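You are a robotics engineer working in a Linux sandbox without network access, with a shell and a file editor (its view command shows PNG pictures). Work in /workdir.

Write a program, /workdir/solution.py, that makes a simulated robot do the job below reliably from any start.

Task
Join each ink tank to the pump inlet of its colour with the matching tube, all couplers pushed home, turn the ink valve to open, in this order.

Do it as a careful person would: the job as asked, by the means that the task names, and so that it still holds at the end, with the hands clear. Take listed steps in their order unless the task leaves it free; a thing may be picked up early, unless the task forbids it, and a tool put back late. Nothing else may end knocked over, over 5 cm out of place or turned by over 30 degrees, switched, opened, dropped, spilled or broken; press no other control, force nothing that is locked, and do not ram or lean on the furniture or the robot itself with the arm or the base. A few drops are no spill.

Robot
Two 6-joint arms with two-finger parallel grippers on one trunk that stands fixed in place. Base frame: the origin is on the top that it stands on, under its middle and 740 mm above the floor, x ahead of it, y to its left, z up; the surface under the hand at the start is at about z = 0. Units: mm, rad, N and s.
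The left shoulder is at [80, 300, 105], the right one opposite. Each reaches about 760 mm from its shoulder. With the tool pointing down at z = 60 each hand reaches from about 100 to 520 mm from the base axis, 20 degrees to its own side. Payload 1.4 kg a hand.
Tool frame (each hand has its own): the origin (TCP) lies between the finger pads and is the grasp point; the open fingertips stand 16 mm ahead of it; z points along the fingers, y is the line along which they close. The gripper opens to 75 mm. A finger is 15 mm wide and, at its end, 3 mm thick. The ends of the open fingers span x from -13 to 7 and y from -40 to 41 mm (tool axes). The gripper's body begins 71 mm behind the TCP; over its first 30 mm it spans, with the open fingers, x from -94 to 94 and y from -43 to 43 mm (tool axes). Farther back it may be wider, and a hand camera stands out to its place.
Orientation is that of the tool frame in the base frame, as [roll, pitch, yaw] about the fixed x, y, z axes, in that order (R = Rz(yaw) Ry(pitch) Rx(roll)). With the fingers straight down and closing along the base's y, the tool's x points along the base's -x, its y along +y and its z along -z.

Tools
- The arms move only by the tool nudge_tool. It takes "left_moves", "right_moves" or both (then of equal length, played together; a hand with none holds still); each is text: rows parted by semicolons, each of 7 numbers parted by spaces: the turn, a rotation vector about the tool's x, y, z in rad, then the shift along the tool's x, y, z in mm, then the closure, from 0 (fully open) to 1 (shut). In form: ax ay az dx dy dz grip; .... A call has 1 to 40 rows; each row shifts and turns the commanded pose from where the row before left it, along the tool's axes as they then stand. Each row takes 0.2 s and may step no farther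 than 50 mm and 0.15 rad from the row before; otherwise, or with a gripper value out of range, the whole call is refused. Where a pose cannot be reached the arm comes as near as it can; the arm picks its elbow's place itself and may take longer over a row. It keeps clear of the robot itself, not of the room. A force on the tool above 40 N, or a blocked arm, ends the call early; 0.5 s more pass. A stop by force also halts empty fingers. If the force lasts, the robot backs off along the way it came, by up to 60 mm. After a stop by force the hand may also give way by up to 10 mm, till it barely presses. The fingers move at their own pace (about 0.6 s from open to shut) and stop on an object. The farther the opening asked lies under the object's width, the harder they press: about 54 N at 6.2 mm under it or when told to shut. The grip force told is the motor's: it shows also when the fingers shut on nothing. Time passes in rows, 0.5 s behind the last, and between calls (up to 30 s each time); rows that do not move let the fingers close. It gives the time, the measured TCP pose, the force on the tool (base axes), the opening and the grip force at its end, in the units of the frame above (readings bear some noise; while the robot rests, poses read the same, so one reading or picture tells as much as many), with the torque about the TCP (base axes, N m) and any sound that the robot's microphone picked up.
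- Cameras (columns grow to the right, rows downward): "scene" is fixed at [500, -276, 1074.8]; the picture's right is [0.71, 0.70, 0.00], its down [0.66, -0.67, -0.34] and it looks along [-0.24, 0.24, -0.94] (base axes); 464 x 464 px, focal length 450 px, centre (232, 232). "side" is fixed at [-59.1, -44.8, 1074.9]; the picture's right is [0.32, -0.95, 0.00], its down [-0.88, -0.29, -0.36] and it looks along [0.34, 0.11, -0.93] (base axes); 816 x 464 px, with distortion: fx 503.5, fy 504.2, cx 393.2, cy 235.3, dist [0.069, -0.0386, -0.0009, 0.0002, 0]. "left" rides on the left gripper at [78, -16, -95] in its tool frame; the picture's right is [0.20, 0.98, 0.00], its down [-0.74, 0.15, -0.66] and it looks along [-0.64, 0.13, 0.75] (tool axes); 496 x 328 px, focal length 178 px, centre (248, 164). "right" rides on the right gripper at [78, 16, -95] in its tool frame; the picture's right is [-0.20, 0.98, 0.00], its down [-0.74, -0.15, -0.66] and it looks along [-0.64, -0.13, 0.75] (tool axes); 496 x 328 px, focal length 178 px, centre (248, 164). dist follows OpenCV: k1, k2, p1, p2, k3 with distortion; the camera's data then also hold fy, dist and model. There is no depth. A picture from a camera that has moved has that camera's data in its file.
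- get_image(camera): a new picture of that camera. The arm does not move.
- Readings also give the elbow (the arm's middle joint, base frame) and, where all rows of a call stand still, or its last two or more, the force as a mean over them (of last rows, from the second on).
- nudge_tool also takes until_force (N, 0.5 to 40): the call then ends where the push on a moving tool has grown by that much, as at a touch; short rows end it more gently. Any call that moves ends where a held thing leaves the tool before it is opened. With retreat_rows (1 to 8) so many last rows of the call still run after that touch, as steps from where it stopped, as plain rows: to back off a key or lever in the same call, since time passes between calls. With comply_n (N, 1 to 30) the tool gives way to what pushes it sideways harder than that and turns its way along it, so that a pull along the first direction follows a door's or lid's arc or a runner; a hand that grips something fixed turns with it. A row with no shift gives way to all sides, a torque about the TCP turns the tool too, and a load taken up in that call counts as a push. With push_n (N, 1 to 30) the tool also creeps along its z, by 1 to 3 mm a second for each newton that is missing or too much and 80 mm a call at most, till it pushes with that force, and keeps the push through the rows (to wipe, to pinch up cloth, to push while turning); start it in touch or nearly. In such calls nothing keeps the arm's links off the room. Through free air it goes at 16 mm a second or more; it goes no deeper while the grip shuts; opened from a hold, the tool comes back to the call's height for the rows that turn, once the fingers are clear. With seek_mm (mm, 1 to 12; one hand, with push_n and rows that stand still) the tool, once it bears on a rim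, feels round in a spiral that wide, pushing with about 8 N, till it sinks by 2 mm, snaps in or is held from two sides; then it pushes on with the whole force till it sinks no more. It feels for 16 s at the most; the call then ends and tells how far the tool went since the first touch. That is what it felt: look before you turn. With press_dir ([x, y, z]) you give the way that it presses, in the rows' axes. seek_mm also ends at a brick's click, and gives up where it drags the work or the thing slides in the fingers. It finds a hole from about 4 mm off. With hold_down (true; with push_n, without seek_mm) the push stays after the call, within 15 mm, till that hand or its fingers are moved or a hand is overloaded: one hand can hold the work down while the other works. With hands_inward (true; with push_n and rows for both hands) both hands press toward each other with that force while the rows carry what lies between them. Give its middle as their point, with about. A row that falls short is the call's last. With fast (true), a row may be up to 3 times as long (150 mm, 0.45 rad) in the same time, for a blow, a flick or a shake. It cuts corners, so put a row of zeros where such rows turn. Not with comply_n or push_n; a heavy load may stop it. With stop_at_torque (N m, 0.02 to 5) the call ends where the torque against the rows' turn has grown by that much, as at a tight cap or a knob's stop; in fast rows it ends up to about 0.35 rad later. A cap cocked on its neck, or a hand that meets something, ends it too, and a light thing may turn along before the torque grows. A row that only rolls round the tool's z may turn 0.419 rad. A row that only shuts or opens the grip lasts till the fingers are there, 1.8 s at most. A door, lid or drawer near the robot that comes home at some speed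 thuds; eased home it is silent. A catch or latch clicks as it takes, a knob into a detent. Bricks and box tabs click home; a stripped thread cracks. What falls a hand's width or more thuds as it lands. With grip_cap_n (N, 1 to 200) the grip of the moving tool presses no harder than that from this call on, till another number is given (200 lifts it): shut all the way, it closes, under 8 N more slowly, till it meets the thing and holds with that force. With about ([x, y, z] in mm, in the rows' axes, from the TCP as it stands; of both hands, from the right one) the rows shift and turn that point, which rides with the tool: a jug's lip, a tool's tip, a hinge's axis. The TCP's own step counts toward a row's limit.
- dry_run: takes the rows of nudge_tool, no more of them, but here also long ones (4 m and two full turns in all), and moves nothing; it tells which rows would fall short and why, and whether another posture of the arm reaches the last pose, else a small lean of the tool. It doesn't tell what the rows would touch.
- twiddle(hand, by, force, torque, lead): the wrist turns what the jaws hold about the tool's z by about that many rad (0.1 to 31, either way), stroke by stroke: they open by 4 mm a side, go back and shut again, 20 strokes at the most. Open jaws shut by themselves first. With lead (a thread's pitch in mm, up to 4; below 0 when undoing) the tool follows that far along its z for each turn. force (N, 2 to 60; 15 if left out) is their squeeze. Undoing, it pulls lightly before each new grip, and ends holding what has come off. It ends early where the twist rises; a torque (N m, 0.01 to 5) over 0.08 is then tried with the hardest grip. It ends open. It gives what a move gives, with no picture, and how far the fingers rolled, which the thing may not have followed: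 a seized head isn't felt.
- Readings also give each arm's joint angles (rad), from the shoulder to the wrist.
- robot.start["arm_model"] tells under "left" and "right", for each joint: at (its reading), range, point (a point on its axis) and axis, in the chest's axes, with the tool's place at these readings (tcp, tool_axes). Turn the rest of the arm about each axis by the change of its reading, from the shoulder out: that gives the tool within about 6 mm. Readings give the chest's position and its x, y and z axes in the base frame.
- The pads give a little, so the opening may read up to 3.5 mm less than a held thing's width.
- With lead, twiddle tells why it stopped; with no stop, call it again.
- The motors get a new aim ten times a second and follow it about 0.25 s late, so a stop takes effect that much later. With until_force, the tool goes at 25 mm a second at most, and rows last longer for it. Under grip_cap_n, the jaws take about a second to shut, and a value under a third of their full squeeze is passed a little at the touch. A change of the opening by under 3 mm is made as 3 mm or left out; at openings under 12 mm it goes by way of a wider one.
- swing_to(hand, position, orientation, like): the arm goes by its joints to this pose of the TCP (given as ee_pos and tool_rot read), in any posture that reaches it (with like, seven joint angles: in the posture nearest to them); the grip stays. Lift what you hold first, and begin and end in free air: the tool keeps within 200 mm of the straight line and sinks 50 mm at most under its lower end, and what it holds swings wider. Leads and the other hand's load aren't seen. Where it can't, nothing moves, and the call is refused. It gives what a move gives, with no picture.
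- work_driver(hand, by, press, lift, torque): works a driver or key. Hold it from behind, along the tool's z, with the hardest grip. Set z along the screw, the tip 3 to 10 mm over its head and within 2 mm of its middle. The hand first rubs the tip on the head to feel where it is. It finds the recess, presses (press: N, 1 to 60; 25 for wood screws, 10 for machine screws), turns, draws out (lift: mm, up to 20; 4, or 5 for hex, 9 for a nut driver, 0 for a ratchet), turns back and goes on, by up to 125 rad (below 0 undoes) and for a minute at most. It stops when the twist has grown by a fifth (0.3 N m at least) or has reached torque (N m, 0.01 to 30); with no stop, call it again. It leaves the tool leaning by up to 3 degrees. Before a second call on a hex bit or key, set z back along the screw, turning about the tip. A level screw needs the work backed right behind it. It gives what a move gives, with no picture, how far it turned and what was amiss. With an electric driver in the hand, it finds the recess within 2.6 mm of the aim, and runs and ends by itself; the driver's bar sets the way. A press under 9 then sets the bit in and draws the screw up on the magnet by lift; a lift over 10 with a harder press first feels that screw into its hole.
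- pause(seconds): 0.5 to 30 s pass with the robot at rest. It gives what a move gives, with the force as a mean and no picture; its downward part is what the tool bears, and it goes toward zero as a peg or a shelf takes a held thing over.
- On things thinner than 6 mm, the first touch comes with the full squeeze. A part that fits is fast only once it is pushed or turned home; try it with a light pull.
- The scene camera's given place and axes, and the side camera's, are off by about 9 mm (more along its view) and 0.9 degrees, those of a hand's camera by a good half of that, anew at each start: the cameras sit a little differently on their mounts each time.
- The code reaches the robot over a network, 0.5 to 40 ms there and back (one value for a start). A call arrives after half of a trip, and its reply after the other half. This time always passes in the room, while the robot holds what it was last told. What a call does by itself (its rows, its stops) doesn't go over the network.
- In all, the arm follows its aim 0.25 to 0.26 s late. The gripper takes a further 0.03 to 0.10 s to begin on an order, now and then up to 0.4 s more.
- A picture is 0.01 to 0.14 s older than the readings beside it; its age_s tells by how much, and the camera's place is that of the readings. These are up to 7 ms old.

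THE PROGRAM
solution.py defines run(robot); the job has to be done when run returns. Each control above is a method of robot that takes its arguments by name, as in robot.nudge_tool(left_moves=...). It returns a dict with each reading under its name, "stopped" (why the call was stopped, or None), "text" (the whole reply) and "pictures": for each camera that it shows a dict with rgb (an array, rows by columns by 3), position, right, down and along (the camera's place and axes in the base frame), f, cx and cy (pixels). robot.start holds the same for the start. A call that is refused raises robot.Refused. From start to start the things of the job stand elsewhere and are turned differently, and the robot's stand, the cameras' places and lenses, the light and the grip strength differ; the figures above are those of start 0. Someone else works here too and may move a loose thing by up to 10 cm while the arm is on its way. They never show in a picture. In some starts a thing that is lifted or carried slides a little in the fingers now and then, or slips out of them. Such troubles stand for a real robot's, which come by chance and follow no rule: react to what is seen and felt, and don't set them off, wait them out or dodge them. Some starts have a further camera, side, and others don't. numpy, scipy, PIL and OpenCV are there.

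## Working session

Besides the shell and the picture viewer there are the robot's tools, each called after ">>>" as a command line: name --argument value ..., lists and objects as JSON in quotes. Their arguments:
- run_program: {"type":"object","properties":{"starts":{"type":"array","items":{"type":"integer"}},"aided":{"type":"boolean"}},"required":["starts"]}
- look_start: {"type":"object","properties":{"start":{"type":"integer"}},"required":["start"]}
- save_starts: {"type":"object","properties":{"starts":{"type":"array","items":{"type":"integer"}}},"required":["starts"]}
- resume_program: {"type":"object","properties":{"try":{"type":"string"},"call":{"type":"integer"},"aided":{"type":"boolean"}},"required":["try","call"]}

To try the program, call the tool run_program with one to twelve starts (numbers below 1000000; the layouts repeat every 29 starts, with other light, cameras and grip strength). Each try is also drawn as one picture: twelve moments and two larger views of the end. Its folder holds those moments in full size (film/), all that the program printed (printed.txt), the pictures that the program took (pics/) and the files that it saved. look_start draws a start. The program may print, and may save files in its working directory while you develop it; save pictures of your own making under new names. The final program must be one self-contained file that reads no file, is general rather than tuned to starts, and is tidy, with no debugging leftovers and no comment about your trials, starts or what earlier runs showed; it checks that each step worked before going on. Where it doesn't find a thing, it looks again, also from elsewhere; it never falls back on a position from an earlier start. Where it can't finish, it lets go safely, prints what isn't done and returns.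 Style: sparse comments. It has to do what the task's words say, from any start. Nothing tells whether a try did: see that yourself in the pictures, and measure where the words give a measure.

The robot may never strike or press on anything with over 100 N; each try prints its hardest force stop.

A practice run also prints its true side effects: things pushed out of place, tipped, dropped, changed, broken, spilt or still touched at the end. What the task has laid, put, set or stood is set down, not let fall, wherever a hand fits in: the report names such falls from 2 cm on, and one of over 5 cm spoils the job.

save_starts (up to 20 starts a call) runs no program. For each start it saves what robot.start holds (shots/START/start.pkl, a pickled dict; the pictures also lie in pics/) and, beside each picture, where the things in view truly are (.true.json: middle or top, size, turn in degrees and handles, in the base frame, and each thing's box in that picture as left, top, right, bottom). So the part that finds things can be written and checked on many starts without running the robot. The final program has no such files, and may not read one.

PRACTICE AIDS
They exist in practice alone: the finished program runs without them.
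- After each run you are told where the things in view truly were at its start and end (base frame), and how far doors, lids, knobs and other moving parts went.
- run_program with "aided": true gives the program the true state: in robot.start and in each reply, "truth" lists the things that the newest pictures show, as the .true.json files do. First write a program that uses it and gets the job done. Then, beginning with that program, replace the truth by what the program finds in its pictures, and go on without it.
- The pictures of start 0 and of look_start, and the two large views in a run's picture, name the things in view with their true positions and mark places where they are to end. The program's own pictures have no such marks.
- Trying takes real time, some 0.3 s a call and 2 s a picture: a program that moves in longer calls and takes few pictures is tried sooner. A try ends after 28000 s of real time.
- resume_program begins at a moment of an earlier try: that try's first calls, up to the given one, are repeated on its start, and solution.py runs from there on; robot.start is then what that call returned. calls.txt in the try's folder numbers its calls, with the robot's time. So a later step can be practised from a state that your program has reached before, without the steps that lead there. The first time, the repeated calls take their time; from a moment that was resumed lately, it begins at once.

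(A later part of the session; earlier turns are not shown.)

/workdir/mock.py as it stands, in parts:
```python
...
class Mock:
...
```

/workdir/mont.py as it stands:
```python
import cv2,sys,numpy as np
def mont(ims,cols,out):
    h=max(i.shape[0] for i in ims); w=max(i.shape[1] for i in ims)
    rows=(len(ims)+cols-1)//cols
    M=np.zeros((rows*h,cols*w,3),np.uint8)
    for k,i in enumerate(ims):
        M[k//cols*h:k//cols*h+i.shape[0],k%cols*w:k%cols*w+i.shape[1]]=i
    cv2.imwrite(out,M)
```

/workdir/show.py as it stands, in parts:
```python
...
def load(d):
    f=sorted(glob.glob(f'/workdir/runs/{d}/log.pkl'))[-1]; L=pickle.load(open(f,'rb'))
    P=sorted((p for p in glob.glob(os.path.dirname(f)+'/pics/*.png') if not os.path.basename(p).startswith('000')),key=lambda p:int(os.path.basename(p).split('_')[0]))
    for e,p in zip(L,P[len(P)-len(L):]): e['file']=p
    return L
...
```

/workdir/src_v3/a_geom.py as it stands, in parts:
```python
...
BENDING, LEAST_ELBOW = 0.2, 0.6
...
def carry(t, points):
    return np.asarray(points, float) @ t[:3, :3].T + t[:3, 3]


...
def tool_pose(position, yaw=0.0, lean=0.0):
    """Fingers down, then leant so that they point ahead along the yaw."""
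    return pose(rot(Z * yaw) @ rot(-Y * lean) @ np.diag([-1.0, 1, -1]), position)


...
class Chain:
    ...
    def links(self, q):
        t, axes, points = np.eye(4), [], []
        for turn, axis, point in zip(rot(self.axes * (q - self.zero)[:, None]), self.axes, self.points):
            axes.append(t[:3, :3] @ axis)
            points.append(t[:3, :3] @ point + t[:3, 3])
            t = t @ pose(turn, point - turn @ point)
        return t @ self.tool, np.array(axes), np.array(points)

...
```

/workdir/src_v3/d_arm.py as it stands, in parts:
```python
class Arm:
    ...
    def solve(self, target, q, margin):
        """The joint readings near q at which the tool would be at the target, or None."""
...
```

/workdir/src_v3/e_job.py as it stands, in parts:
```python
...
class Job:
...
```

View /workdir/v/a.png

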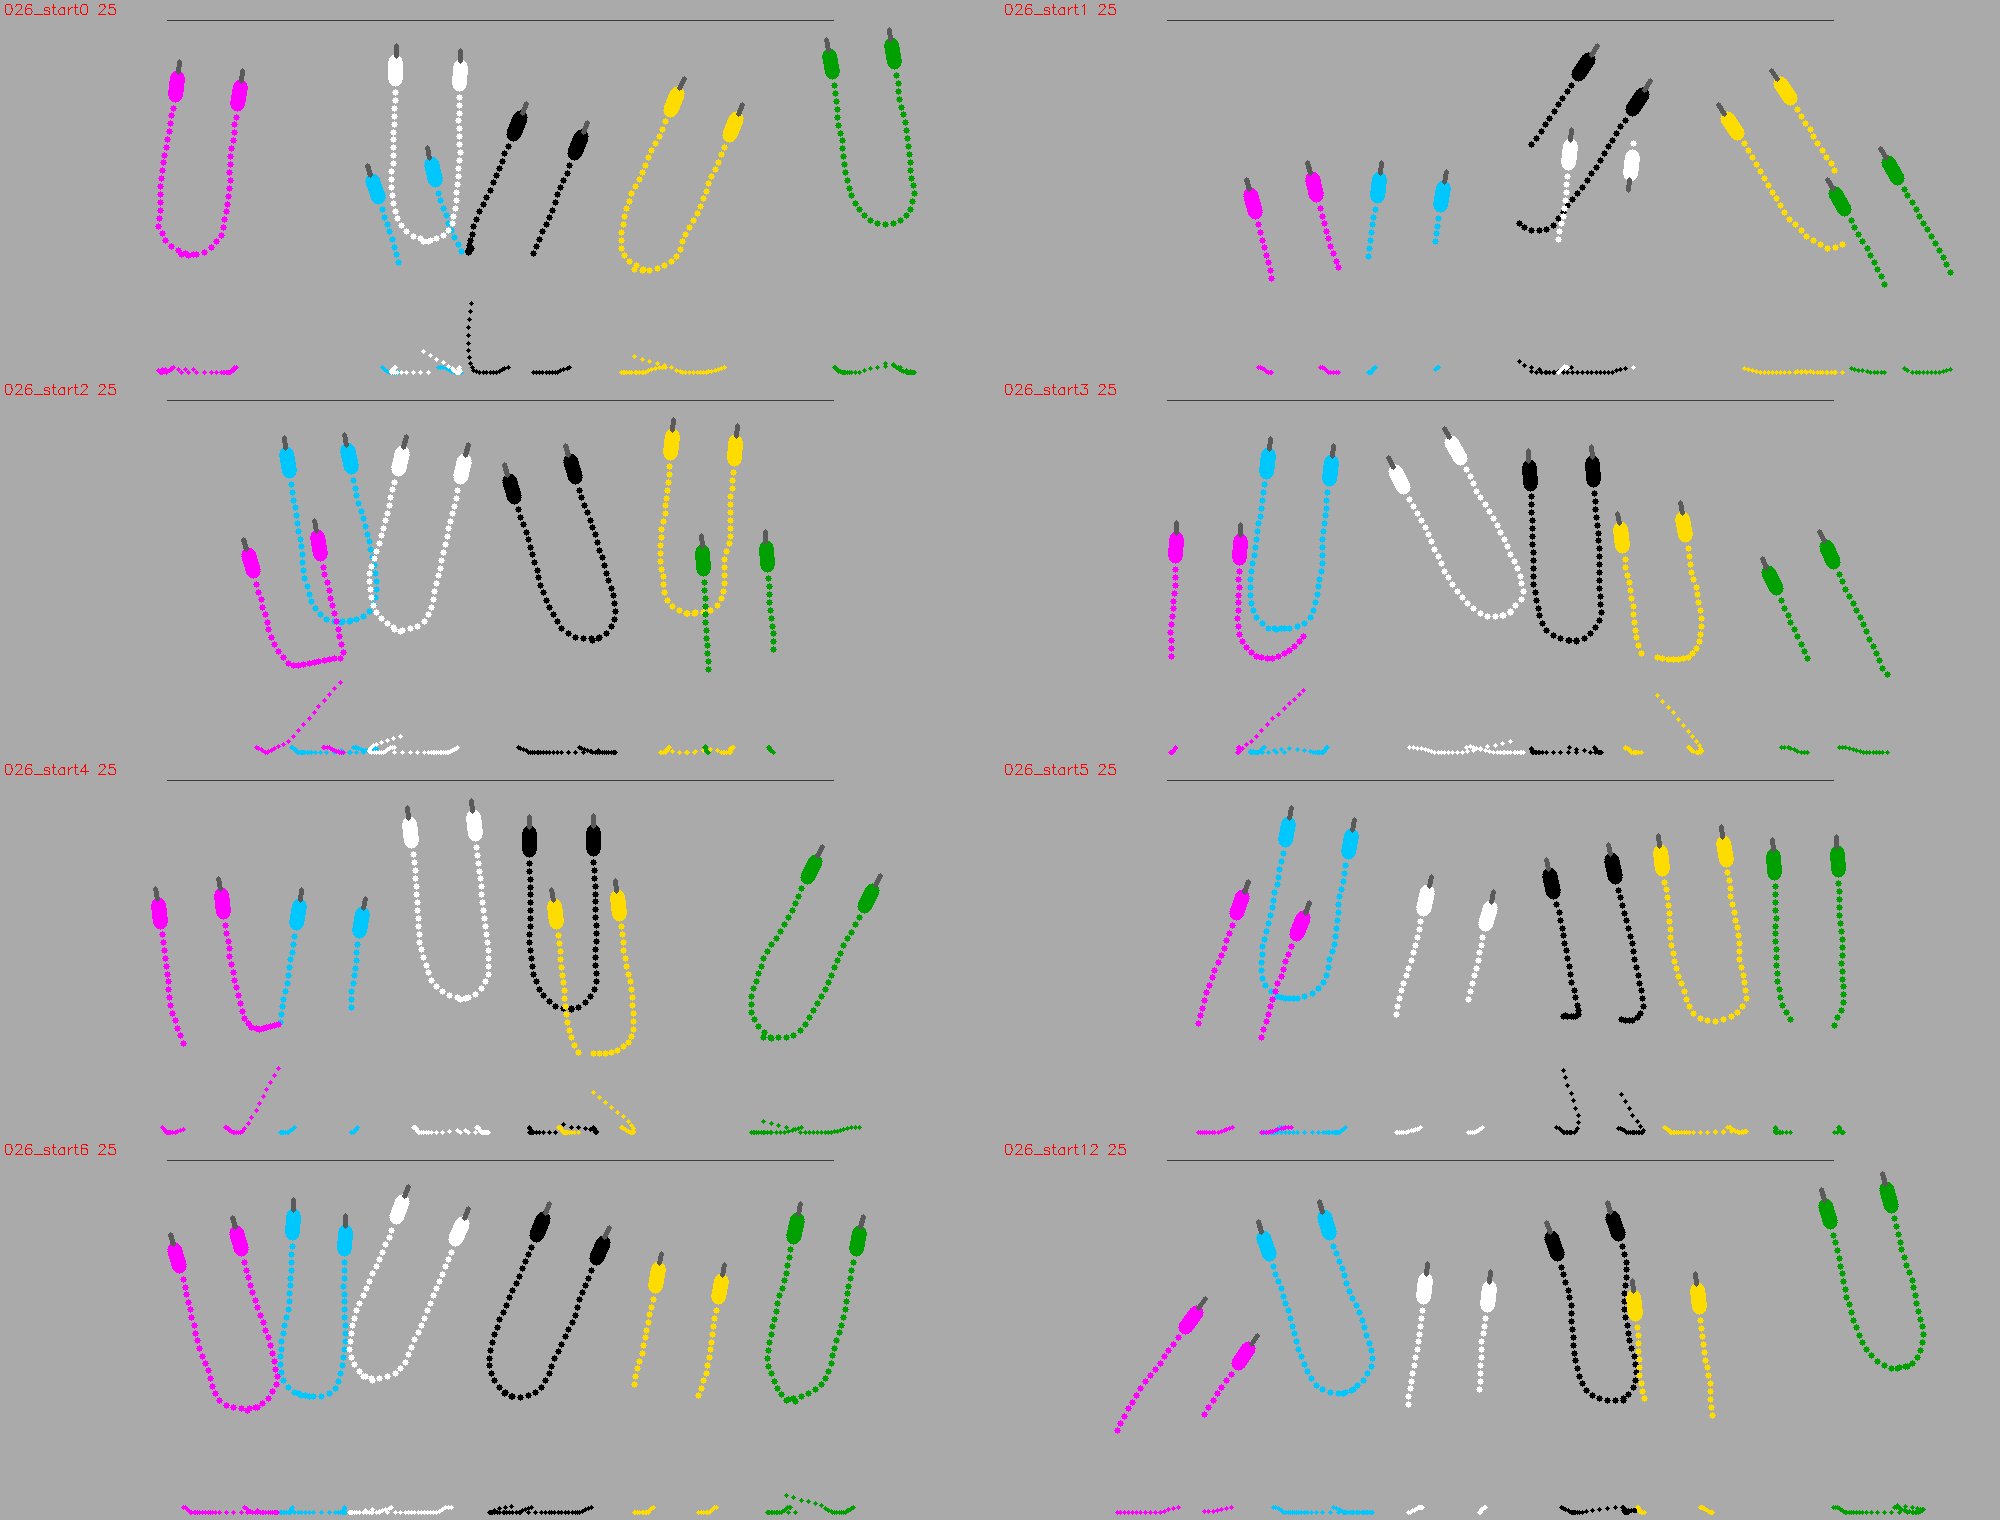

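```bash
cd /workdir; grep -h "STEP\|TROUBLE" runs/026_start2/out.txt | cut -c1-200; tail -3 runs/026_start2/out.txt; grep -h "STEP\|TROUBLE" runs/026_start5/out.txt | cut -c1-200; python3 - <<'E'
from show import *
for r in ('026_start2','026_start3','026_start5'):
    L=load(r); print([e['n'] for e in L if len(e['plugged'])==12])
E
```

```text
[52] STEP plug left cyan [-62.7 212.2   7.6] yaw 9 pit 0.1 q 12.08 to 300.0 (0.735, 0) None t 53.7
[82] STEP plug left cyan [-35.1 147.9   7.5] yaw -14 pit 0.1 q 1.64 to 60.0 (0.63, 0) None t 97.5
[122] STEP plug right yellow [ -50.4 -235.2    7.7] yaw -5 pit -0.2 q 4.60 to -300.0 (0.735, 0) None t 142.7
[152] STEP plug right yellow [ -52.1 -171.7    7.5] yaw 12 pit -0.0 q 2.40 to -20.0 (0.63, 0) None t 178.6
[193] STEP plug right green [-100.  -203.     7.6] yaw -10 pit 0.3 q 4.11 to -240.0 (0.735, 0) None t 215.0
[222] STEP plug right green [ -55.8 -127.4    7.5] yaw 21 pit -0.1 q 2.26 to -100.0 (0.735, 0) None t 260.0
[262] STEP plug right white [-76.3  34.4   7.6] yaw -31 pit -0.0 q 5.98 to -180.0 (0.735, 0) None t 296.5
[293] STEP shift right white [-76.1 118.1   7.5] yaw 92 pit -0.6 q 3.04 to -60.0 (0.45, 0) white [-105.    20.     7.5] yaw 30 pit 0.0 q 0.00 t 339.6
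[312] STEP plug right white [-102.6   21.9    8. ] yaw 52 pit -0.1 q 3.03 to -60.0 (0.63, 0) None t 374.9
[352] STEP plug left magenta [-88.3 151.7   7.5] yaw -3 pit -0.3 q 4.13 to 20.0 (0.63, 0) None t 421.1
[381] STEP plug left magenta [-98.9 201.6   7.5] yaw 51 pit -0.2 q 2.00 to 180.0 (0.735, 0) None t 452.9
[422] STEP plug left black [-87.5 -11.7   7.5] yaw 18 pit -0.0 q 5.13 to 240.0 (0.735, 0) None t 491.6
[452] STEP shift left black [-141.5   46.8    7.2] yaw -55 pit -0.9 q 2.83 to 100.0 (0.45, 0) black [-185.   140.     7.5] yaw -25 pit 0.0 q 0.00 t 538.7
[470] STEP plug left black [-182.8  134.9    7.8] yaw -73 pit 0.0 q 1.99 to 100.0 (0.735, 0) None t 559.5
 0]]
[535]   lever -180.28187566360725
[536] END 1318 cpu 56 MB 440
[26] STEP plug left cyan [-64.2 150.1   7.4] yaw -12 pit 0.1 q 5.54 to 60.0 (0.63, 0) None t 25.7
[55] STEP plug left cyan [-57.9 215.7   7.5] yaw 2 pit -0.0 q 1.82 to 300.0 (0.735, 0) None t 62.6
[97] STEP plug right yellow [ -71.  -224.8    7.6] yaw 8 pit -0.5 q 3.83 to -300.0 (0.735, 0) None t 112.0
[126] STEP plug right yellow [ -80.7 -163.9    7.6] yaw 39 pit -0.5 q 2.16 to -20.0 (0.63, 0) None t 147.2
[167] STEP plug right white [-135.9   12.     7.5] yaw -14 pit 0.1 q 2.15 to -180.0 (0.735, 0) None t 186.0
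[201] STEP plug right white [-138.8   11.7    8.1] yaw 64 pit -0.0 q 1.95 to -60.0 (0.63, 0) None t 232.9
[241] STEP plug right green [ -84.8 -274.1    7.7] yaw 3 pit -0.0 q 4.21 to -100.0 (0.735, 0) None t 282.1
[269] STEP plug right green [-120.9 -274.6    7.6] yaw -61 pit 0.0 q 3.20 to -240.0 (0.735, 0) None t 326.0
[316] STEP shift left magenta [-75.6 239.7   8. ] yaw 15 pit -7.7 q 2.94 to 20.0 (0.45, 0) magenta [-125.    70.8    7.5] yaw -32 pit 0.0 q 0.00 t 381.6
[335] STEP plug left magenta [-119.4   72.8    7.5] yaw -33 pit 0.1 q 3.04 to 20.0 (0.63, 0) None t 405.6
[364] STEP shift left magenta [-126.4  202.3    7.7] yaw 66 pit 0.1 q 2.35 to 180.0 (0.45, 0) magenta [-165.   140.     7.5] yaw 26 pit 0.0 q 0.00 t 438.6
[383] STEP shift right magenta [-161.8  148.1    8. ] yaw 71 pit -0.0 q 1.95 to 180.0 (0.45, 0) magenta [-165.   140.     7.5] yaw 26 pit 0.0 q 0.00 t 373.3
[404] STEP shift right magenta [-165.5  144.1    7.8] yaw 70 pit -0.0 q 1.87 to 180.0 (0.45, 0) magenta [-165.   140.     7.5] yaw 26 pit 0.0 q 0.00 t 486.2
[435] STEP tug right magenta [-175.8  108.8    3. ] yaw 73 pit 6.4 q 0.00 to 180.0 (0.45, 0) magenta [-203.  140.    6.] yaw 0 pit 0.0 q 0.00 t 524.6
[463] STEP shift left magenta [-183.6  166.1    7.5] yaw 56 pit 0.0 q 1.11 to 180.0 (0.45, 0) magenta [-165.   140.     7.5] yaw 26 pit 0.0 q 0.00 t 575.0
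[493] STEP plug left magenta [-162.4  143.2    7.6] yaw 45 pit -0.0 q 1.80 to 180.0 (0.735, 0) None t 601.6
[533] STEP shift right black [-103.   -51.6    7.4] yaw 13 pit -0.2 q 4.71 to 240.0 (0.45, 0) black [-125.   -12.6    7.5] yaw 19 pit 0.0 q 0.00 t 661.3
[552] STEP plug left black [-124.5  -10.5    7.5] yaw 26 pit -0.1 q 3.66 to 240.0 (0.735, 0) None t 653.2
[581] STEP shift left black [-154.8   51.     7.4] yaw -65 pit -0.6 q 1.56 to 100.0 (0.45, 0) black [-185.   140.     7.5] yaw -25 pit 0.0 q 0.00 t 720.1
[599] STEP plug left black [-182.6  136.4    7.9] yaw -71 pit 0.1 q 2.24 to 100.0 (0.735, 0) None t 742.4
[494, 496, 498, 500, 503, 505, 507, 509, 511, 535]
[727, 729, 731, 733, 736, 738, 740, 742, 744, 746, 748, 971, 973, 975, 977, 980, 982, 984, 986, 989, 1008]
[623, 625, 627, 629, 632, 634, 636, 638, 640, 659]
```

View /workdir/runs/026_start2/film.png

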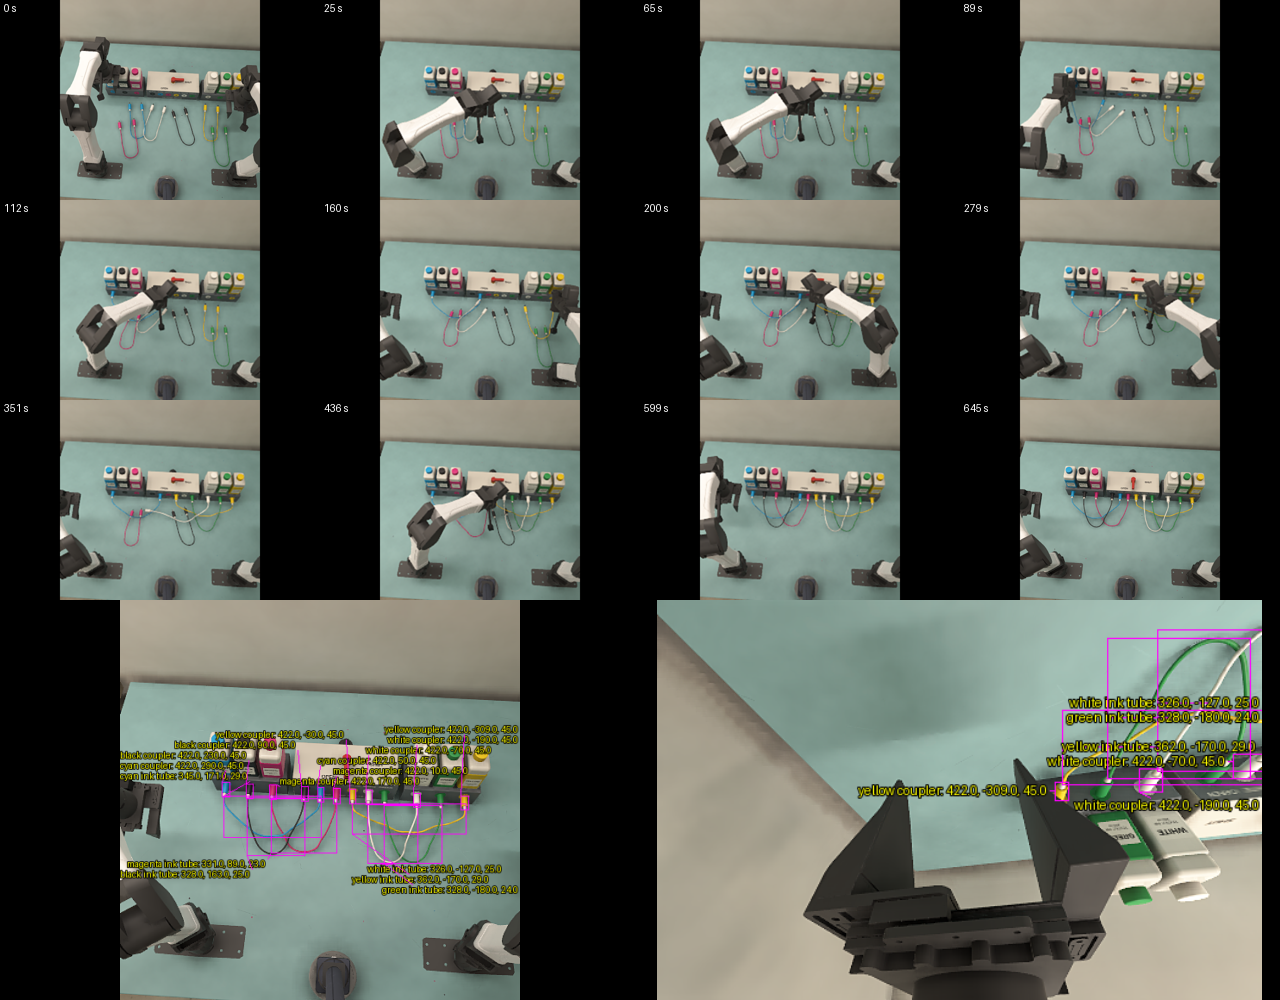

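```bash
cd /workdir; cat sc3.py; python3 - <<'E'
from mock import *
j=Job(Mock()); c=j.arms[0].chain
print(c.zero,c.low,c.high); print(c.points); print(c.axes)
E
cat runs/027_start0/out.txt | cut -c1-200; sed -n 20,60p runs/026_start2/calls.txt | cut -c1-100
```

```text
from mock import *
from scipy.optimize import minimize
r=Mock(); j=Job(r); r.job=j; a=j.arms[0]
D=pickle.load(open('runs/027_start0/selfc.pkl','rb'))
Q=np.array([d[0] for d in D]); bad=np.array(['short' in d[1] for d in D])
K=[a.chain.links(q) for q in Q]; T=np.array([k[0] for k in K]); PT=np.array([k[2] for k in K])
def seg(p,a,b):
    d=b-a; s=np.clip(((p-a)*d).sum(-1)/(d*d).sum(-1),0,1); return np.linalg.norm(p-a-s[...,None]*d,axis=-1)
def model(x,n):
    H=x[:3*n].reshape(n,3); P=np.einsum('nij,kj->nki',T[:,:3,:3],H)+T[:,None,:3,3]
    d=np.minimum(seg(P,np.array([60,300,0.]),PT[:,None,1]),seg(P,PT[:,None,1],PT[:,None,2]))
    return (d-x[3*n:]).min(1)
for H,R in (([(89,-17,-116),(62,-31,-156),(-32,-8,-76),(0,0,0)],[68,72,115,80]),([(89,-17,-116),(0,0,-160),(-60,0,-76),(60,0,-76),(0,0,0)],[68,100,85,85,80]),([(80,-17,-116),(0,0,-130),(-50,0,-76)],[68,100,95])):
    n=len(R); x0=np.r_[np.ravel(H),R].astype(float)
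    f=lambda x:np.logaddexp(0,model(x,n)*np.where(bad,1,-1)/2).sum()+2e-4*((x-x0)**2).sum()
    o=minimize(f,x0,method='BFGS',options=dict(maxiter=200)); m=model(o.x,n); print(round(o.fun),o.x.round(),((m<0)!=bad).sum(),np.sort(m[bad])[-6:],np.sort(m[~bad])[:4])
    for i in np.argsort(-m*bad)[:3]: print('   ',T[i,:3,3],np.degrees(yaw_of(T[i])).round(),np.degrees(Q[i]).round(),D[i][1][:150])
[0.  0.1 1.7 1.4 1.6 0. ] [-2.6 -1.5  0.  -1.5  0.  -2.1] [3.  2.1 3.1 1.5 3.1 2.1]
[[ 60.  299.9  64.2]
 [ 80.  299.7 105.1]
 [100.1 299.5 368.4]
 [352.4 297.1 370.6]
 [390.7 296.7 296. ]
 [350.7 297.  261.3]]
[[ 0.  0. -1.]
 [ 0.  1.  0.]
 [ 0.  1.  0.]
 [ 0.  1.  0.]
 [ 1. -0. -0.]
 [ 0.  0.  1.]]
[533] drag black right black [-221.8   29.7    3. ] yaw 169 pit 0.0 q 0.00 [-143.2    0.    -0. ] Grasp(lean=0.15, turn=3.141592653589793, hold=(1, 0, 13), along=0, slack=1)
[536]   at [-0.2  1.1  3.5  0.2 -0.1 -0.1] [0.7, 0.1, 5.9]
[537]   at [ 0.2  0.6  3.   0.4 -0.1 -0. ] [-0.3, 0.5, 6.0]
[538]  pinched 4.8 4.5
[543]    STOP t: 68.2
left_ee_pos: [259.4, 426.9, 150.7]
left_tool_rot: [-3.136, 0.193, -3.105]
left_wrist_force: [-1.4, 0.0, -0.3]
left_ft_torque: [-0.01, -0.04, 0.03]
left_opening: 75.0
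left_finger_force: 0.0
lef False
[543] Traceback (most recent call last):
  File "solution.py", line 1735, in run
    try: (globals().get('experiment') or run_real)(Proxy(robot))
         ~~~~~~~~~~~~~~~~~~~~~~~~~~~~~~~~~~~~~~~~~^^^^^^^^^^^^^^
  File "solution.py", line 1772, in experiment
    job.use(arm)
    ~~~~~~~^^^^^
  File "solution.py", line 1403, in use
    other.park()
    ~~~~~~~~~~^^
  File "solution.py", line 1064, in park
    self.travel(inv(self.panel_pose(self.model)) @ tool_pose((260, self.side * 430, 150), 0, 0.2))
    ~~~~~~~~~~~^^^^^^^^^^^^^^^^^^^^^^^^^^^^^^^^^^^^^^^^^^^^^^^^^^^^^^^^^^^^^^^^^^^^^^^^^^^^^^^^^^^
  File "solution.py", line 1053, in travel
    self.move(*self.route(target), opening=opening, pace=44)
    ~~~~~~~~~^^^^^^^^^^^^^^^^^^^^^^^^^^^^^^^^^^^^^^^^^^^^^^^
  File "solution.py", line 1031, in move
    self.play(commands, free)
    ~~~~~~~~~^^^^^^^^^^^^^^^^
  File "solution.py", line 1001, in play
    raise Stopped(f"the {self.name} arm was stopped: {self.reply['stopped'] or 'out of reach'}")
<run_path>.Stopped: the right arm was stopped: out of reach

[543] END 166 cpu 10 MB 277
20 21.1 s nudge_tool
21 21.1 s get_image
22 23.1 s nudge_tool
23 23.1 s get_image
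24 24.7 s nudge_tool
25 24.7 s get_image
26 28.9 s nudge_tool
27 30.0 s nudge_tool
28 30.0 s get_image
29 31.9 s nudge_tool
30 31.9 s get_image
31 34.1 s nudge_tool
32 34.1 s get_image
33 36.0 s nudge_tool
34 36.0 s get_image
35 37.9 s nudge_tool
36 37.9 s get_image
37 39.4 s nudge_tool
38 39.4 s get_image
39 43.1 s nudge_tool
40 44.4 s nudge_tool
41 44.4 s get_image
42 46.4 s nudge_tool
43 46.4 s get_image
44 48.3 s nudge_tool
45 48.3 s get_image
46 50.2 s nudge_tool
47 50.2 s get_image
48 52.2 s nudge_tool
49 52.2 s get_image
50 53.7 s nudge_tool
51 53.7 s get_image
52 64.8 s dry_run
53 67.1 s nudge_tool
54 67.1 s get_image
55 68.2 s nudge_tool
56 68.2 s get_image
57 69.5 s nudge_tool
58 70.4 s nudge_tool
59 71.7 s nudge_tool
60 74.6 s nudge_tool
```

```bash
cd /workdir; python3 - <<'E'
import glob,re,numpy as np
np.set_printoptions(precision=1,suppress=True,linewidth=200)
R=[]
for f in sorted(glob.glob('runs/02[456]_start*/out.txt')):
    seq=[]
    for l in open(f):
        m=re.match(r'\[(\d+)\]\s+push (\d+) \[([^\]]*)\]',l)
        if m: seq.append((int(m[2]),np.array(m[3].split(),float),'SNAP' in l,int(m[1])))
        elif 'seen' not in l:
            if seq and any(s[0]>=16 for s in seq):
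                k=[i for i,s in enumerate(seq) if s[0]>=16]; p0=seq[max(k[0]-1,0)][1]
                pre=[np.linalg.norm((seq[i][1]-p0)[1:]) for i in k if not seq[i][2]]
                R.append((max(pre,default=0),any(s[2] for s in seq),len(k),f.split('/')[1],seq[0][3],seq[-1][1]))
            seq=[]
print(len(R)); print(np.sort([r[0] for r in R if r[1]]))
for r in R:
    if not r[1] or r[0]>3.5: print(r)
print(np.bincount([r[2] for r in R if r[1]]))
E
python3 - <<'E'
from mock import *
r=Mock(); j=Job(r); r.job=j; a=j.arms[0]
B=np.array([(88,-20,-116,61),(25,-15,-149,95),(-37,-7,-77,115),(-1,-39,0,56)],float)
def sc(q):
    t,_,p=a.chain.links(q); col=np.vstack([np.linspace(p[0]*[1,1,0],p[1],6),np.linspace(p[1],p[2],14)])
    return (np.linalg.norm(carry(t,B[:,:3])[:,None]-col,axis=-1).min(1)-B[:,3]).min()
for yaw,lean,z in ((0,0,140),(0,0.63,12),(-1.57,0.1,10),(1.57,0.1,10),(0,0.15,10)):
  print(yaw,lean,z,'cols y=',list(range(560,-240,-40)))
  for x in range(-100,-380,-30):
    s=''
    for y in range(560,-240,-40):
        q=a.solve(tool_pose((x,y,z),yaw,lean),a.chain.zero,0.06)
        s+='    .' if q is None or q[2]<LEAST_ELBOW else '%5d'%sc(q)
    print(x,s)
E
```

```text
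250
[0.  0.  0.  0.  0.  0.  0.  0.  0.  0.  0.  0.  0.  0.  0.  0.  0.  0.1 0.1 0.1 0.1 0.1 0.1 0.2 0.2 0.2 0.2 0.2 0.3 0.3 0.3 0.3 0.3 0.3 0.4 0.4 0.4 0.4 0.4 0.4 0.4 0.4 0.4 0.4 0.4 0.5 0.5 0.5 0.5
 0.5 0.5 0.5 0.5 0.6 0.6 0.6 0.6 0.6 0.6 0.6 0.6 0.7 0.7 0.7 0.7 0.7 0.7 0.7 0.7 0.8 0.8 0.8 0.8 0.8 0.8 0.8 0.8 0.9 0.9 0.9 0.9 0.9 0.9 0.9 0.9 0.9 0.9 1.  1.1 1.1 1.1 1.1 1.1 1.1 1.1 1.1 1.1 1.1
 1.1 1.1 1.1 1.2 1.3 1.3 1.4 1.4 1.4 1.5 1.6 1.6 1.7 1.8 1.8 1.9 2.1 2.1 2.3 2.3 2.5 2.6 2.6 2.6 2.9 3.1 3.2 3.6 3.7 4.1]
(np.float64(3.605551275463989), True, 3, '024_start7', 41, array([13.5,  0.7, -1.2]))
(np.float64(6.906518659932804), False, 5, '026_start1', 114, array([ 17.6, -12.5,   4.3]))
(np.float64(8.600581375697809), False, 7, '026_start1', 136, array([-3.5, -3.4,  5.2]))
(np.float64(7.723341245859852), False, 5, '026_start1', 183, array([ 16.9, -12.5,   2.2]))
(np.float64(8.402380615040002), False, 5, '026_start1', 212, array([ 16.9, -13.5,   5.5]))
(np.float64(11.81185844818672), False, 7, '026_start1', 488, array([-19.5,   2.8, -14.1]))
(np.float64(17.996944185055415), False, 6, '026_start1', 567, array([ -7.4,   0.7, -29.3]))
(np.float64(20.500975586542218), False, 7, '026_start1', 948, array([-19.2,  -2. , -35.1]))
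(np.float64(3.2062439083762793), False, 7, '026_start1', 963, array([0.9, 1.5, 6.2]))
(np.float64(16.401219466856723), False, 7, '026_start1', 1033, array([  3.5,   2.8, -14.4]))
(np.float64(22.00363606316011), False, 7, '026_start1', 1087, array([  4.2,   0.4, -21.4]))
(np.float64(20.403921191770955), False, 7, '026_start1', 1102, array([  4.6,  -1.5, -21.4]))
(np.float64(18.601075237738275), False, 7, '026_start1', 1149, array([  4.6,   0.4, -18. ]))
(np.float64(15.600320509528), False, 7, '026_start1', 1164, array([  4.4,   0.5, -15.2]))
(np.float64(10.000499987500625), False, 7, '026_start1', 1179, array([ 4.5,  1.1, -9.1]))
(np.float64(9.00222194794152), False, 7, '026_start1', 1201, array([ 4.5, -1. , -9.6]))
(np.float64(6.702984409947557), False, 7, '026_start1', 1216, array([ 5.3, -1.2, -5.6]))
(np.float64(13.203408650799231), False, 7, '026_start1', 1255, array([  2.4,   0.8, -12.6]))
(np.float64(9.804590761474953), False, 7, '026_start1', 1309, array([ 3.9,  1.6, -8.7]))
(np.float64(11.311056537742175), False, 7, '026_start1', 1324, array([  4.5,   0.6, -10.2]))
(np.float64(7.8), False, 7, '026_start1', 1371, array([ 5. ,  0.1, -6.5]))
(np.float64(9.9), False, 7, '026_start1', 1386, array([  5. ,  -2.2, -13.8]))
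(np.float64(12.000416659433121), False, 7, '026_start1', 1401, array([  5.2,   0.5, -13.2]))
(np.float64(12.041594578792296), False, 7, '026_start1', 1416, array([  5.2,   1.1, -14.5]))
(np.float64(17.704519197086377), False, 7, '026_start1', 1431, array([  5.2,   1.8, -19.7]))
(np.float64(15.662694531912445), False, 7, '026_start1', 1446, array([  5.4,   0.8, -17.9]))
(np.float64(17.201162751395618), False, 7, '026_start1', 1465, array([  4.5,  -0.2, -17.1]))
(np.float64(16.90118339052032), False, 7, '026_start1', 1480, array([  4.4,   0.3, -17.2]))
(np.float64(15.300326793895614), False, 7, '026_start1', 1516, array([  4.8,   0.5, -17.1]))
(np.float64(16.500303027520435), False, 7, '026_start1', 1565, array([  3.3,   2.8, -15.2]))
(np.float64(18.70668329768802), False, 7, '026_start1', 1619, array([  4. ,   1.8, -17.1]))
(np.float64(16.619265928433784), False, 7, '026_start1', 1634, array([  3.9,   2.6, -17.1]))
(np.float64(18.4), False, 7, '026_start1', 1681, array([  3.3,   2.7, -18.1]))
(np.float64(16.204937519163717), False, 7, '026_start1', 1735, array([  3.4,   0.4, -16. ]))
(np.float64(18.50027026829608), False, 7, '026_start1', 1750, array([  4. ,   1.1, -17.5]))
(np.float64(9.008884503644166), False, 7, '026_start1', 1858, array([ 2.3,  0.3, -7.4]))
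(np.float64(13.700364958642524), False, 7, '026_start1', 1912, array([  4.7,  -0.6, -12.2]))
(np.float64(20.7), False, 7, '026_start1', 1927, array([  4.2,   0.4, -18.4]))
(np.float64(22.40089283934906), False, 7, '026_start1', 1974, array([  3.4,  -0.3, -24.1]))
(np.float64(25.603124809288413), False, 7, '026_start1', 1989, array([  3.9,  -0.8, -27.1]))
(np.float64(24.28250398949828), False, 7, '026_start1', 2099, array([  2.1,  -1. , -25.3]))
(np.float64(23.21745033374681), False, 7, '026_start1', 2153, array([  3.4,   2.8, -23.3]))
(np.float64(20.606067067735175), False, 7, '026_start1', 2168, array([  3.7,  -1.1, -22.4]))
(np.float64(22.06558406206371), False, 7, '026_start1', 2215, array([  3.9,  -1.3, -20.9]))
(np.float64(15.273833834371775), False, 7, '026_start1', 2230, array([  4.4,  -3.1, -14.7]))
(np.float64(25.849564793241687), False, 7, '026_start1', 2297, array([  2.2,   0.3, -26.3]))
(np.float64(24.06013300046365), False, 7, '026_start1', 2351, array([  4.5,  -0.4, -22.1]))
(np.float64(24.44606307772276), False, 7, '026_start1', 2366, array([  4.7,   1.4, -23.9]))
(np.float64(17.672577627499617), False, 7, '026_start1', 2381, array([  4.6,  -2.5, -16.9]))
(np.float64(15.39415473483361), False, 7, '026_start1', 2396, array([  4.7,  -0.5, -16.4]))
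(np.float64(10.171037311896955), False, 7, '026_start1', 2411, array([  5.4,  -0.9, -10.6]))
(np.float64(7.021395872616783), False, 7, '026_start1', 2426, array([ 5.3, -1.4, -8. ]))
(np.float64(7.3348483283569), False, 7, '026_start1', 2445, array([ 6.5,  1.5, -3.7]))
(np.float64(7.710382610480494), False, 7, '026_start1', 2460, array([ 6.8, -0.2, -5.9]))
(np.float64(9.079647570252934), False, 7, '026_start1', 2475, array([ 8.3, -1.3, -7.5]))
(np.float64(16.95788901956844), False, 7, '026_start1', 2490, array([ 12.7,  -0.7, -15.1]))
(np.float64(6.726812023536856), False, 7, '026_start1', 2656, array([ 3.4,  0.5, -4.4]))
(np.float64(10.900458705944441), False, 7, '026_start1', 2710, array([ 4.2,  1.4, -9.3]))
(np.float64(14.3), False, 7, '026_start1', 2725, array([  5. ,   0.6, -13. ]))
(np.float64(12.22620137246234), False, 7, '026_start1', 2747, array([  5. ,  -0.6, -12.3]))
(np.float64(12.403628501370074), False, 7, '026_start1', 2780, array([  4.4,   1.7, -11.1]))
(np.float64(10.900458705944443), False, 7, '026_start1', 2795, array([  4.5,   0.9, -12.2]))
(np.float64(12.200409829181968), False, 7, '026_start1', 2842, array([  4.8,   0.8, -10.9]))
(np.float64(11.90042016064979), False, 7, '026_start1', 2857, array([  4.8,   0.8, -12.2]))
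(np.float64(9.508417323613852), False, 7, '026_start1', 2893, array([ 4.7,  0.8, -9.8]))
(np.float64(16.910647533432893), False, 7, '026_start1', 3039, array([  3.1,   4.2, -15.6]))
(np.float64(14.705441169852742), False, 7, '026_start1', 3093, array([  4.1,  -0.8, -14.8]))
(np.float64(17.40718242565407), False, 7, '026_start1', 3108, array([  4.1,   1.4, -17.9]))
(np.float64(15.701273833673495), False, 7, '026_start1', 3155, array([  3.4,   2.1, -14.2]))
(np.float64(16.600301202086666), False, 7, '026_start1', 3209, array([  4.2,   1. , -14.8]))
(np.float64(18.30027322200409), False, 7, '026_start1', 3224, array([  4. ,   1.1, -19.4]))
(np.float64(19.302331465395575), False, 7, '026_start1', 3728, array([  4.2,  -0.5, -21.3]))
(np.float64(20.506096654409877), False, 7, '026_start1', 3743, array([  4.2,   2.1, -22.3]))
(np.float64(14.500344823486095), False, 7, '026_start1', 3790, array([  4.7,   0.6, -13.8]))
(np.float64(16.3012269476871), False, 7, '026_start1', 3805, array([  4.7,   1. , -17.1]))
(np.float64(19.700253805471643), False, 7, '026_start1', 3852, array([  3.6,  -0.7, -19.7]))
(np.float64(18.804254837669053), False, 7, '026_start1', 3867, array([  4. ,  -0.8, -20.4]))
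(np.float64(17.801123560045305), False, 7, '026_start1', 4032, array([  4. ,  -0.3, -16.8]))
(np.float64(19.302331465395575), False, 7, '026_start1', 4047, array([  3.3,   0.4, -20.4]))
(np.float64(19.402319448973103), False, 7, '026_start1', 4094, array([  5.4,   1.5, -17.7]))
(np.float64(15.200328943809078), False, 7, '026_start1', 4109, array([  5.6,   0.3, -14.3]))
(np.float64(16.804761230080004), False, 7, '026_start1', 4124, array([  5.5,   0.5, -17.9]))
(np.float64(11.399999999999999), False, 7, '026_start1', 4139, array([  5.5,   0.1, -12. ]))
(np.float64(16.904733065032406), False, 7, '026_start1', 4154, array([  5.3,  -0.4, -17.3]))
(np.float64(17.80028089666003), False, 7, '026_start1', 4169, array([  5.4,   2.8, -18.5]))
(np.float64(17.200290695217916), False, 7, '026_start1', 4188, array([  5.3,   0.9, -14.5]))
(np.float64(18.50027026829608), False, 7, '026_start1', 4203, array([  4. ,   1.1, -18. ]))
(np.float64(16.70269439342048), False, 7, '026_start1', 4218, array([  4.6,  -0. , -17.2]))
(np.float64(17.71016657177453), False, 7, '026_start1', 4233, array([  5.7,   1.3, -16.3]))
(np.float64(15.970597985047398), False, 7, '026_start1', 4248, array([  3.4,   2.6, -15.9]))
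(np.float64(16.801190434013897), False, 7, '026_start1', 4263, array([  5.7,  -2.4, -16. ]))
(np.float64(19.720547659738052), False, 7, '026_start1', 4282, array([  3.3,   0.8, -18.5]))
(np.float64(20.2), False, 7, '026_start1', 4297, array([  5. ,  -1.2, -21.3]))
(np.float64(21.534158910902462), False, 7, '026_start1', 4312, array([  4.9,   0.6, -22.2]))
(np.float64(19.512560057562922), False, 7, '026_start1', 4327, array([  3.9,  -0.7, -19.8]))
(np.float64(22.0081802973349), False, 7, '026_start1', 4342, array([  5.2,   0.3, -22.8]))
(np.float64(16.807438829280326), False, 7, '026_start1', 4357, array([  5.2,  -1.9, -16.8]))
(np.float64(11.75159563633807), False, 7, '026_start1', 4505, array([ 3.5,  2.4, -9.9]))
(np.float64(10.601886624558857), False, 7, '026_start1', 4520, array([  4.3,   1.1, -10.2]))
(np.float64(10.829589096544707), False, 7, '026_start1', 4567, array([  4.2,   2.5, -11. ]))
(np.float64(13.929106216839612), False, 7, '026_start1', 4582, array([  4.1,   2.5, -15. ]))
(np.float64(14.0089257261219), False, 7, '026_start1', 4629, array([  4.8,   1.7, -13.4]))
(np.float64(15.3), False, 7, '026_start1', 4644, array([  4.8,  -0.1, -16.4]))
(np.float64(14.703060905811416), False, 7, '026_start1', 4659, array([  4.9,   0.5, -18.8]))
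(np.float64(13.501481400201978), False, 7, '026_start1', 4681, array([  4.9,  -0.5, -15.4]))
(np.float64(16.90118339052032), False, 7, '026_start1', 4696, array([  4.8,  -1. , -19.2]))
(np.float64(16.401219466856723), False, 7, '026_start1', 4715, array([  4.4,   1.4, -15.6]))
(np.float64(17.504570831642802), False, 7, '026_start1', 4730, array([  4.6,  -1.3, -19.6]))
(np.float64(9.802040603874278), False, 7, '026_start1', 4866, array([ 3.2,  2.3, -4.2]))
(np.float64(12.7), False, 7, '026_start1', 4920, array([ 4.3,  2.4, -9.1]))
(np.float64(13.601470508735444), False, 7, '026_start1', 4935, array([  3.9,   1.4, -12.8]))
(np.float64(11.5), False, 7, '026_start1', 4982, array([  3.9,   0.8, -10.9]))
(np.float64(15.420765220960988), False, 7, '026_start1', 4997, array([  4. ,   1.4, -17.4]))
(np.float64(12.210241602851271), False, 7, '026_start1', 5044, array([ 4.3,  2. , -9.8]))
(np.float64(16.601204775557708), False, 7, '026_start1', 5059, array([  3.3,   2.2, -18.1]))
(np.float64(16.602710622064098), False, 7, '026_start1', 5196, array([  3.4,   0. , -17. ]))
(np.float64(10.401922899156673), False, 7, '026_start1', 5250, array([ 3.8,  2.3, -8.2]))
(np.float64(13.031116606031887), False, 7, '026_start1', 5304, array([  3.6,   1.5, -10.8]))
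(np.float64(10.212247548899311), False, 7, '026_start1', 5358, array([ 2.8,  0.5, -8.1]))
(np.float64(2.692582403567252), False, 1, '026_start3', 71, array([10.6,  0.9,  1.1]))
(np.float64(1.5033296378372907), False, 7, '026_start3', 761, array([ 9.8,  0.4, -0.5]))
(np.float64(3.7121422386541174), True, 3, '026_start3', 960, array([13.9,  0.3, -0.3]))
(np.float64(16.60481857775025), False, 7, '026_start4', 515, array([ 12.9,   0.2, -16.2]))
(np.float64(0.6324555320336759), False, 1, '026_start6', 41, array([12.1, -0.3,  0.9]))
(np.float64(4.1436698710201325), True, 2, '026_start6', 236, array([14. , -0.6, -1.2]))
[  0  16 100   6   6]
0 0 140 cols y= [560, 520, 480, 440, 400, 360, 320, 280, 240, 200, 160, 120, 80, 40, 0, -40, -80, -120, -160, -200]
-100     .    .   97   89   81   76   76   80   90  103  115  117    .    .    .    .    .    .    .    .
-130     .  104   99   86   75   67   65   71   82   98  115  123  126    .    .    .    .    .    .    .
-160   109  108   98   81   66   55   52   59   73   92  112  124  132  134    .    .    .    .    .    .
-190   115  110   97   76   57   43   39   46   64   86  110  124  135  140  141    .    .    .    .    .
-220   119  110   96   72   49   31   25   34   55   81  106  122  136  146  148    .    .    .    .    .
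-250   121  109   94   71   45   22   12   24   49   79  102  120  137  149  155  153    .    .    .    .
-280   123  110   92   68   44    .    .    .    .   66   86  109  132  152  161  160    .    .    .    .
-310   127  111   84   50    .    .    .    .    .    .   73   98  123  146  163  167    .    .    .    .
-340   128  103   74   38    .    .    .    .    .    .   62   89  116  141  161  171    .    .    .    .
-370   124   98   70    .    .    .    .    .    .    .    .   83  112  138  159  171    .    .    .    .
0 0.63 12 cols y= [560, 520, 480, 440, 400, 360, 320, 280, 240, 200, 160, 120, 80, 40, 0, -40, -80, -120, -160, -200]
-100   170  145  119   94   72   58   52   56   68   88  113  141  169  195  216  230  234  226  212    .
-130   159  130  100   71   46   29   22   27   42   64   92  123  155  185  209  227  235  229  217    .
-160   148  116   82   50   22    1   -6   -1   16   43   74  108  143  176  203  224  235  232  220  197
-190   139  104   67   32    0  -24  -36  -28   -5   24   59   95  132  168  198  221  234  233  222  201
-220   133   96   57   19  -16  -47  -64  -51  -23   11   48   86  125  162  194  218  233  234  223  201
-250   129   91   52   12  -25  -61  -82  -63  -32    3   42   81  117  153  186  212  228  231  219  197
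-280   129   91   51   12  -25  -57  -78  -56  -32    0   33   68  106  143  178  205  222  226  214  192
-310   123   84   46    8  -26  -55    .    .  -46  -14   21   59   97  136  171  198  216  220  208  185
-340   119   79   40    1  -36    .    .    .    .  -23   14   53   93  132  167  194  211  214  201  176
-370   117   79   39    .    .    .    .    .    .    .    .   53   92  131  164  190  206  207  193    .
-1.57 0.1 10 cols y= [560, 520, 480, 440, 400, 360, 320, 280, 240, 200, 160, 120, 80, 40, 0, -40, -80, -120, -160, -200]
-100     .    .    .  152  141  134  133  137  136  137  142  148  154  157  154  143  127    .    .    .
-130     .    .    .    .  113  105  103  108  113  117  124  133  143  151  154  148  134  111    .    .
-160     .    .    .    .   85   75   73   79   89   94  104  117  131  143  151  151  139  121    .    .
-190     .    .    .    .   57   46   43   50   63   70   83   99  117  133  146  150  143  128    .    .
-220     .    .    .    .    .   17   14   21   37   45   61   77   97  119  139  148  147  132  108    .
-250     .    .    .    .    .  -11  -15   -6   11   21   35   53   78  104  129  146  148  136  115    .
-280     .    .    .    .    .  -40  -44  -32  -13   -1    9   31   60   91  120  142  148  139  120    .
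-310     .    .    .    .    .    .  -73  -57  -36  -19  -15   12   48   82  113  138  149  141  123    .
-340     .    .    .    .    .    .  -99  -75  -53  -44  -34    2   41   77  110  136  149  143  126    .
-370     .    .    .    .    .    .    .  -82  -56  -42  -32    2   41   78  110  137  150  144  127    .
1.57 0.1 10 cols y= [560, 520, 480, 440, 400, 360, 320, 280, 240, 200, 160, 120, 80, 40, 0, -40, -80, -120, -160, -200]
-100   179  178  174  169  166  159  151  147  148  154  165    .    .    .    .    .    .    .    .    .
-130   172  167  159  152  146  132  122  117  119  127    .    .    .    .    .    .    .    .    .    .
-160   163  153  142  131  122  104   92   87   89   98    .    .    .    .    .    .    .    .    .    .
-190   152  138  123  109   96   77   63   57   60   70    .    .    .    .    .    .    .    .    .    .
-220   141  123  104   86   72   50   35   28   30    .    .    .    .    .    .    .    .    .    .    .
-250   129  108   85   64   47   25    6   -1    1    .    .    .    .    .    .    .    .    .    .    .
-280   112   86   63   42   23    1  -20  -31  -27    .    .    .    .    .    .    .    .    .    .    .
-310    98   68   39   20    1  -19  -46  -60    .    .    .    .    .    .    .    .    .    .    .    .
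-340    86   53   19   -4  -17  -34  -67  -87    .    .    .    .    .    .    .    .    .    .    .    .
-370    79   43    5  -26  -34  -52  -80    .    .    .    .    .    .    .    .    .    .    .    .    .
0 0.15 10 cols y= [560, 520, 480, 440, 400, 360, 320, 280, 240, 200, 160, 120, 80, 40, 0, -40, -80, -120, -160, -200]
-100   159  150  137  120  103   91   87   92  105  123  141  156  169  180  184  180  172    .    .    .
-130   155  141  125  101   79   64   59   65   81  103  126  145  163  178  187  187  181  169    .    .
-160   149  131  110   82   56   37   29   37   57   84  110  133  155  174  187  193  188  179    .    .
-190   143  120   96   65   34    9    0   10   35   66   94  120  146  169  186  196  195  187  172    .
-220   136  111   83   52   16  -14  -29  -11   19   50   79  109  138  164  184  198  201  193  181    .
-250   131  102   71   40    8  -27  -53  -23    6   34   66   99  131  159  183  199  205  199  188    .
-280   127   96   63   29   -2  -29  -43  -33   -7   22   55   87  122  156  182  200  209  204  194    .
-310   126   93   58   23  -10  -40  -59  -44  -21    5   37   72  109  147  180  202  212  209  199  178
-340   125   86   48   11  -23  -53  -71  -67  -43  -11   24   61  100  138  174  201  215  213  203  182
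-370   120   80   41    2  -35  -71  -95  -90  -59  -22   15   54   94  133  170  199  217  216  207  183
```

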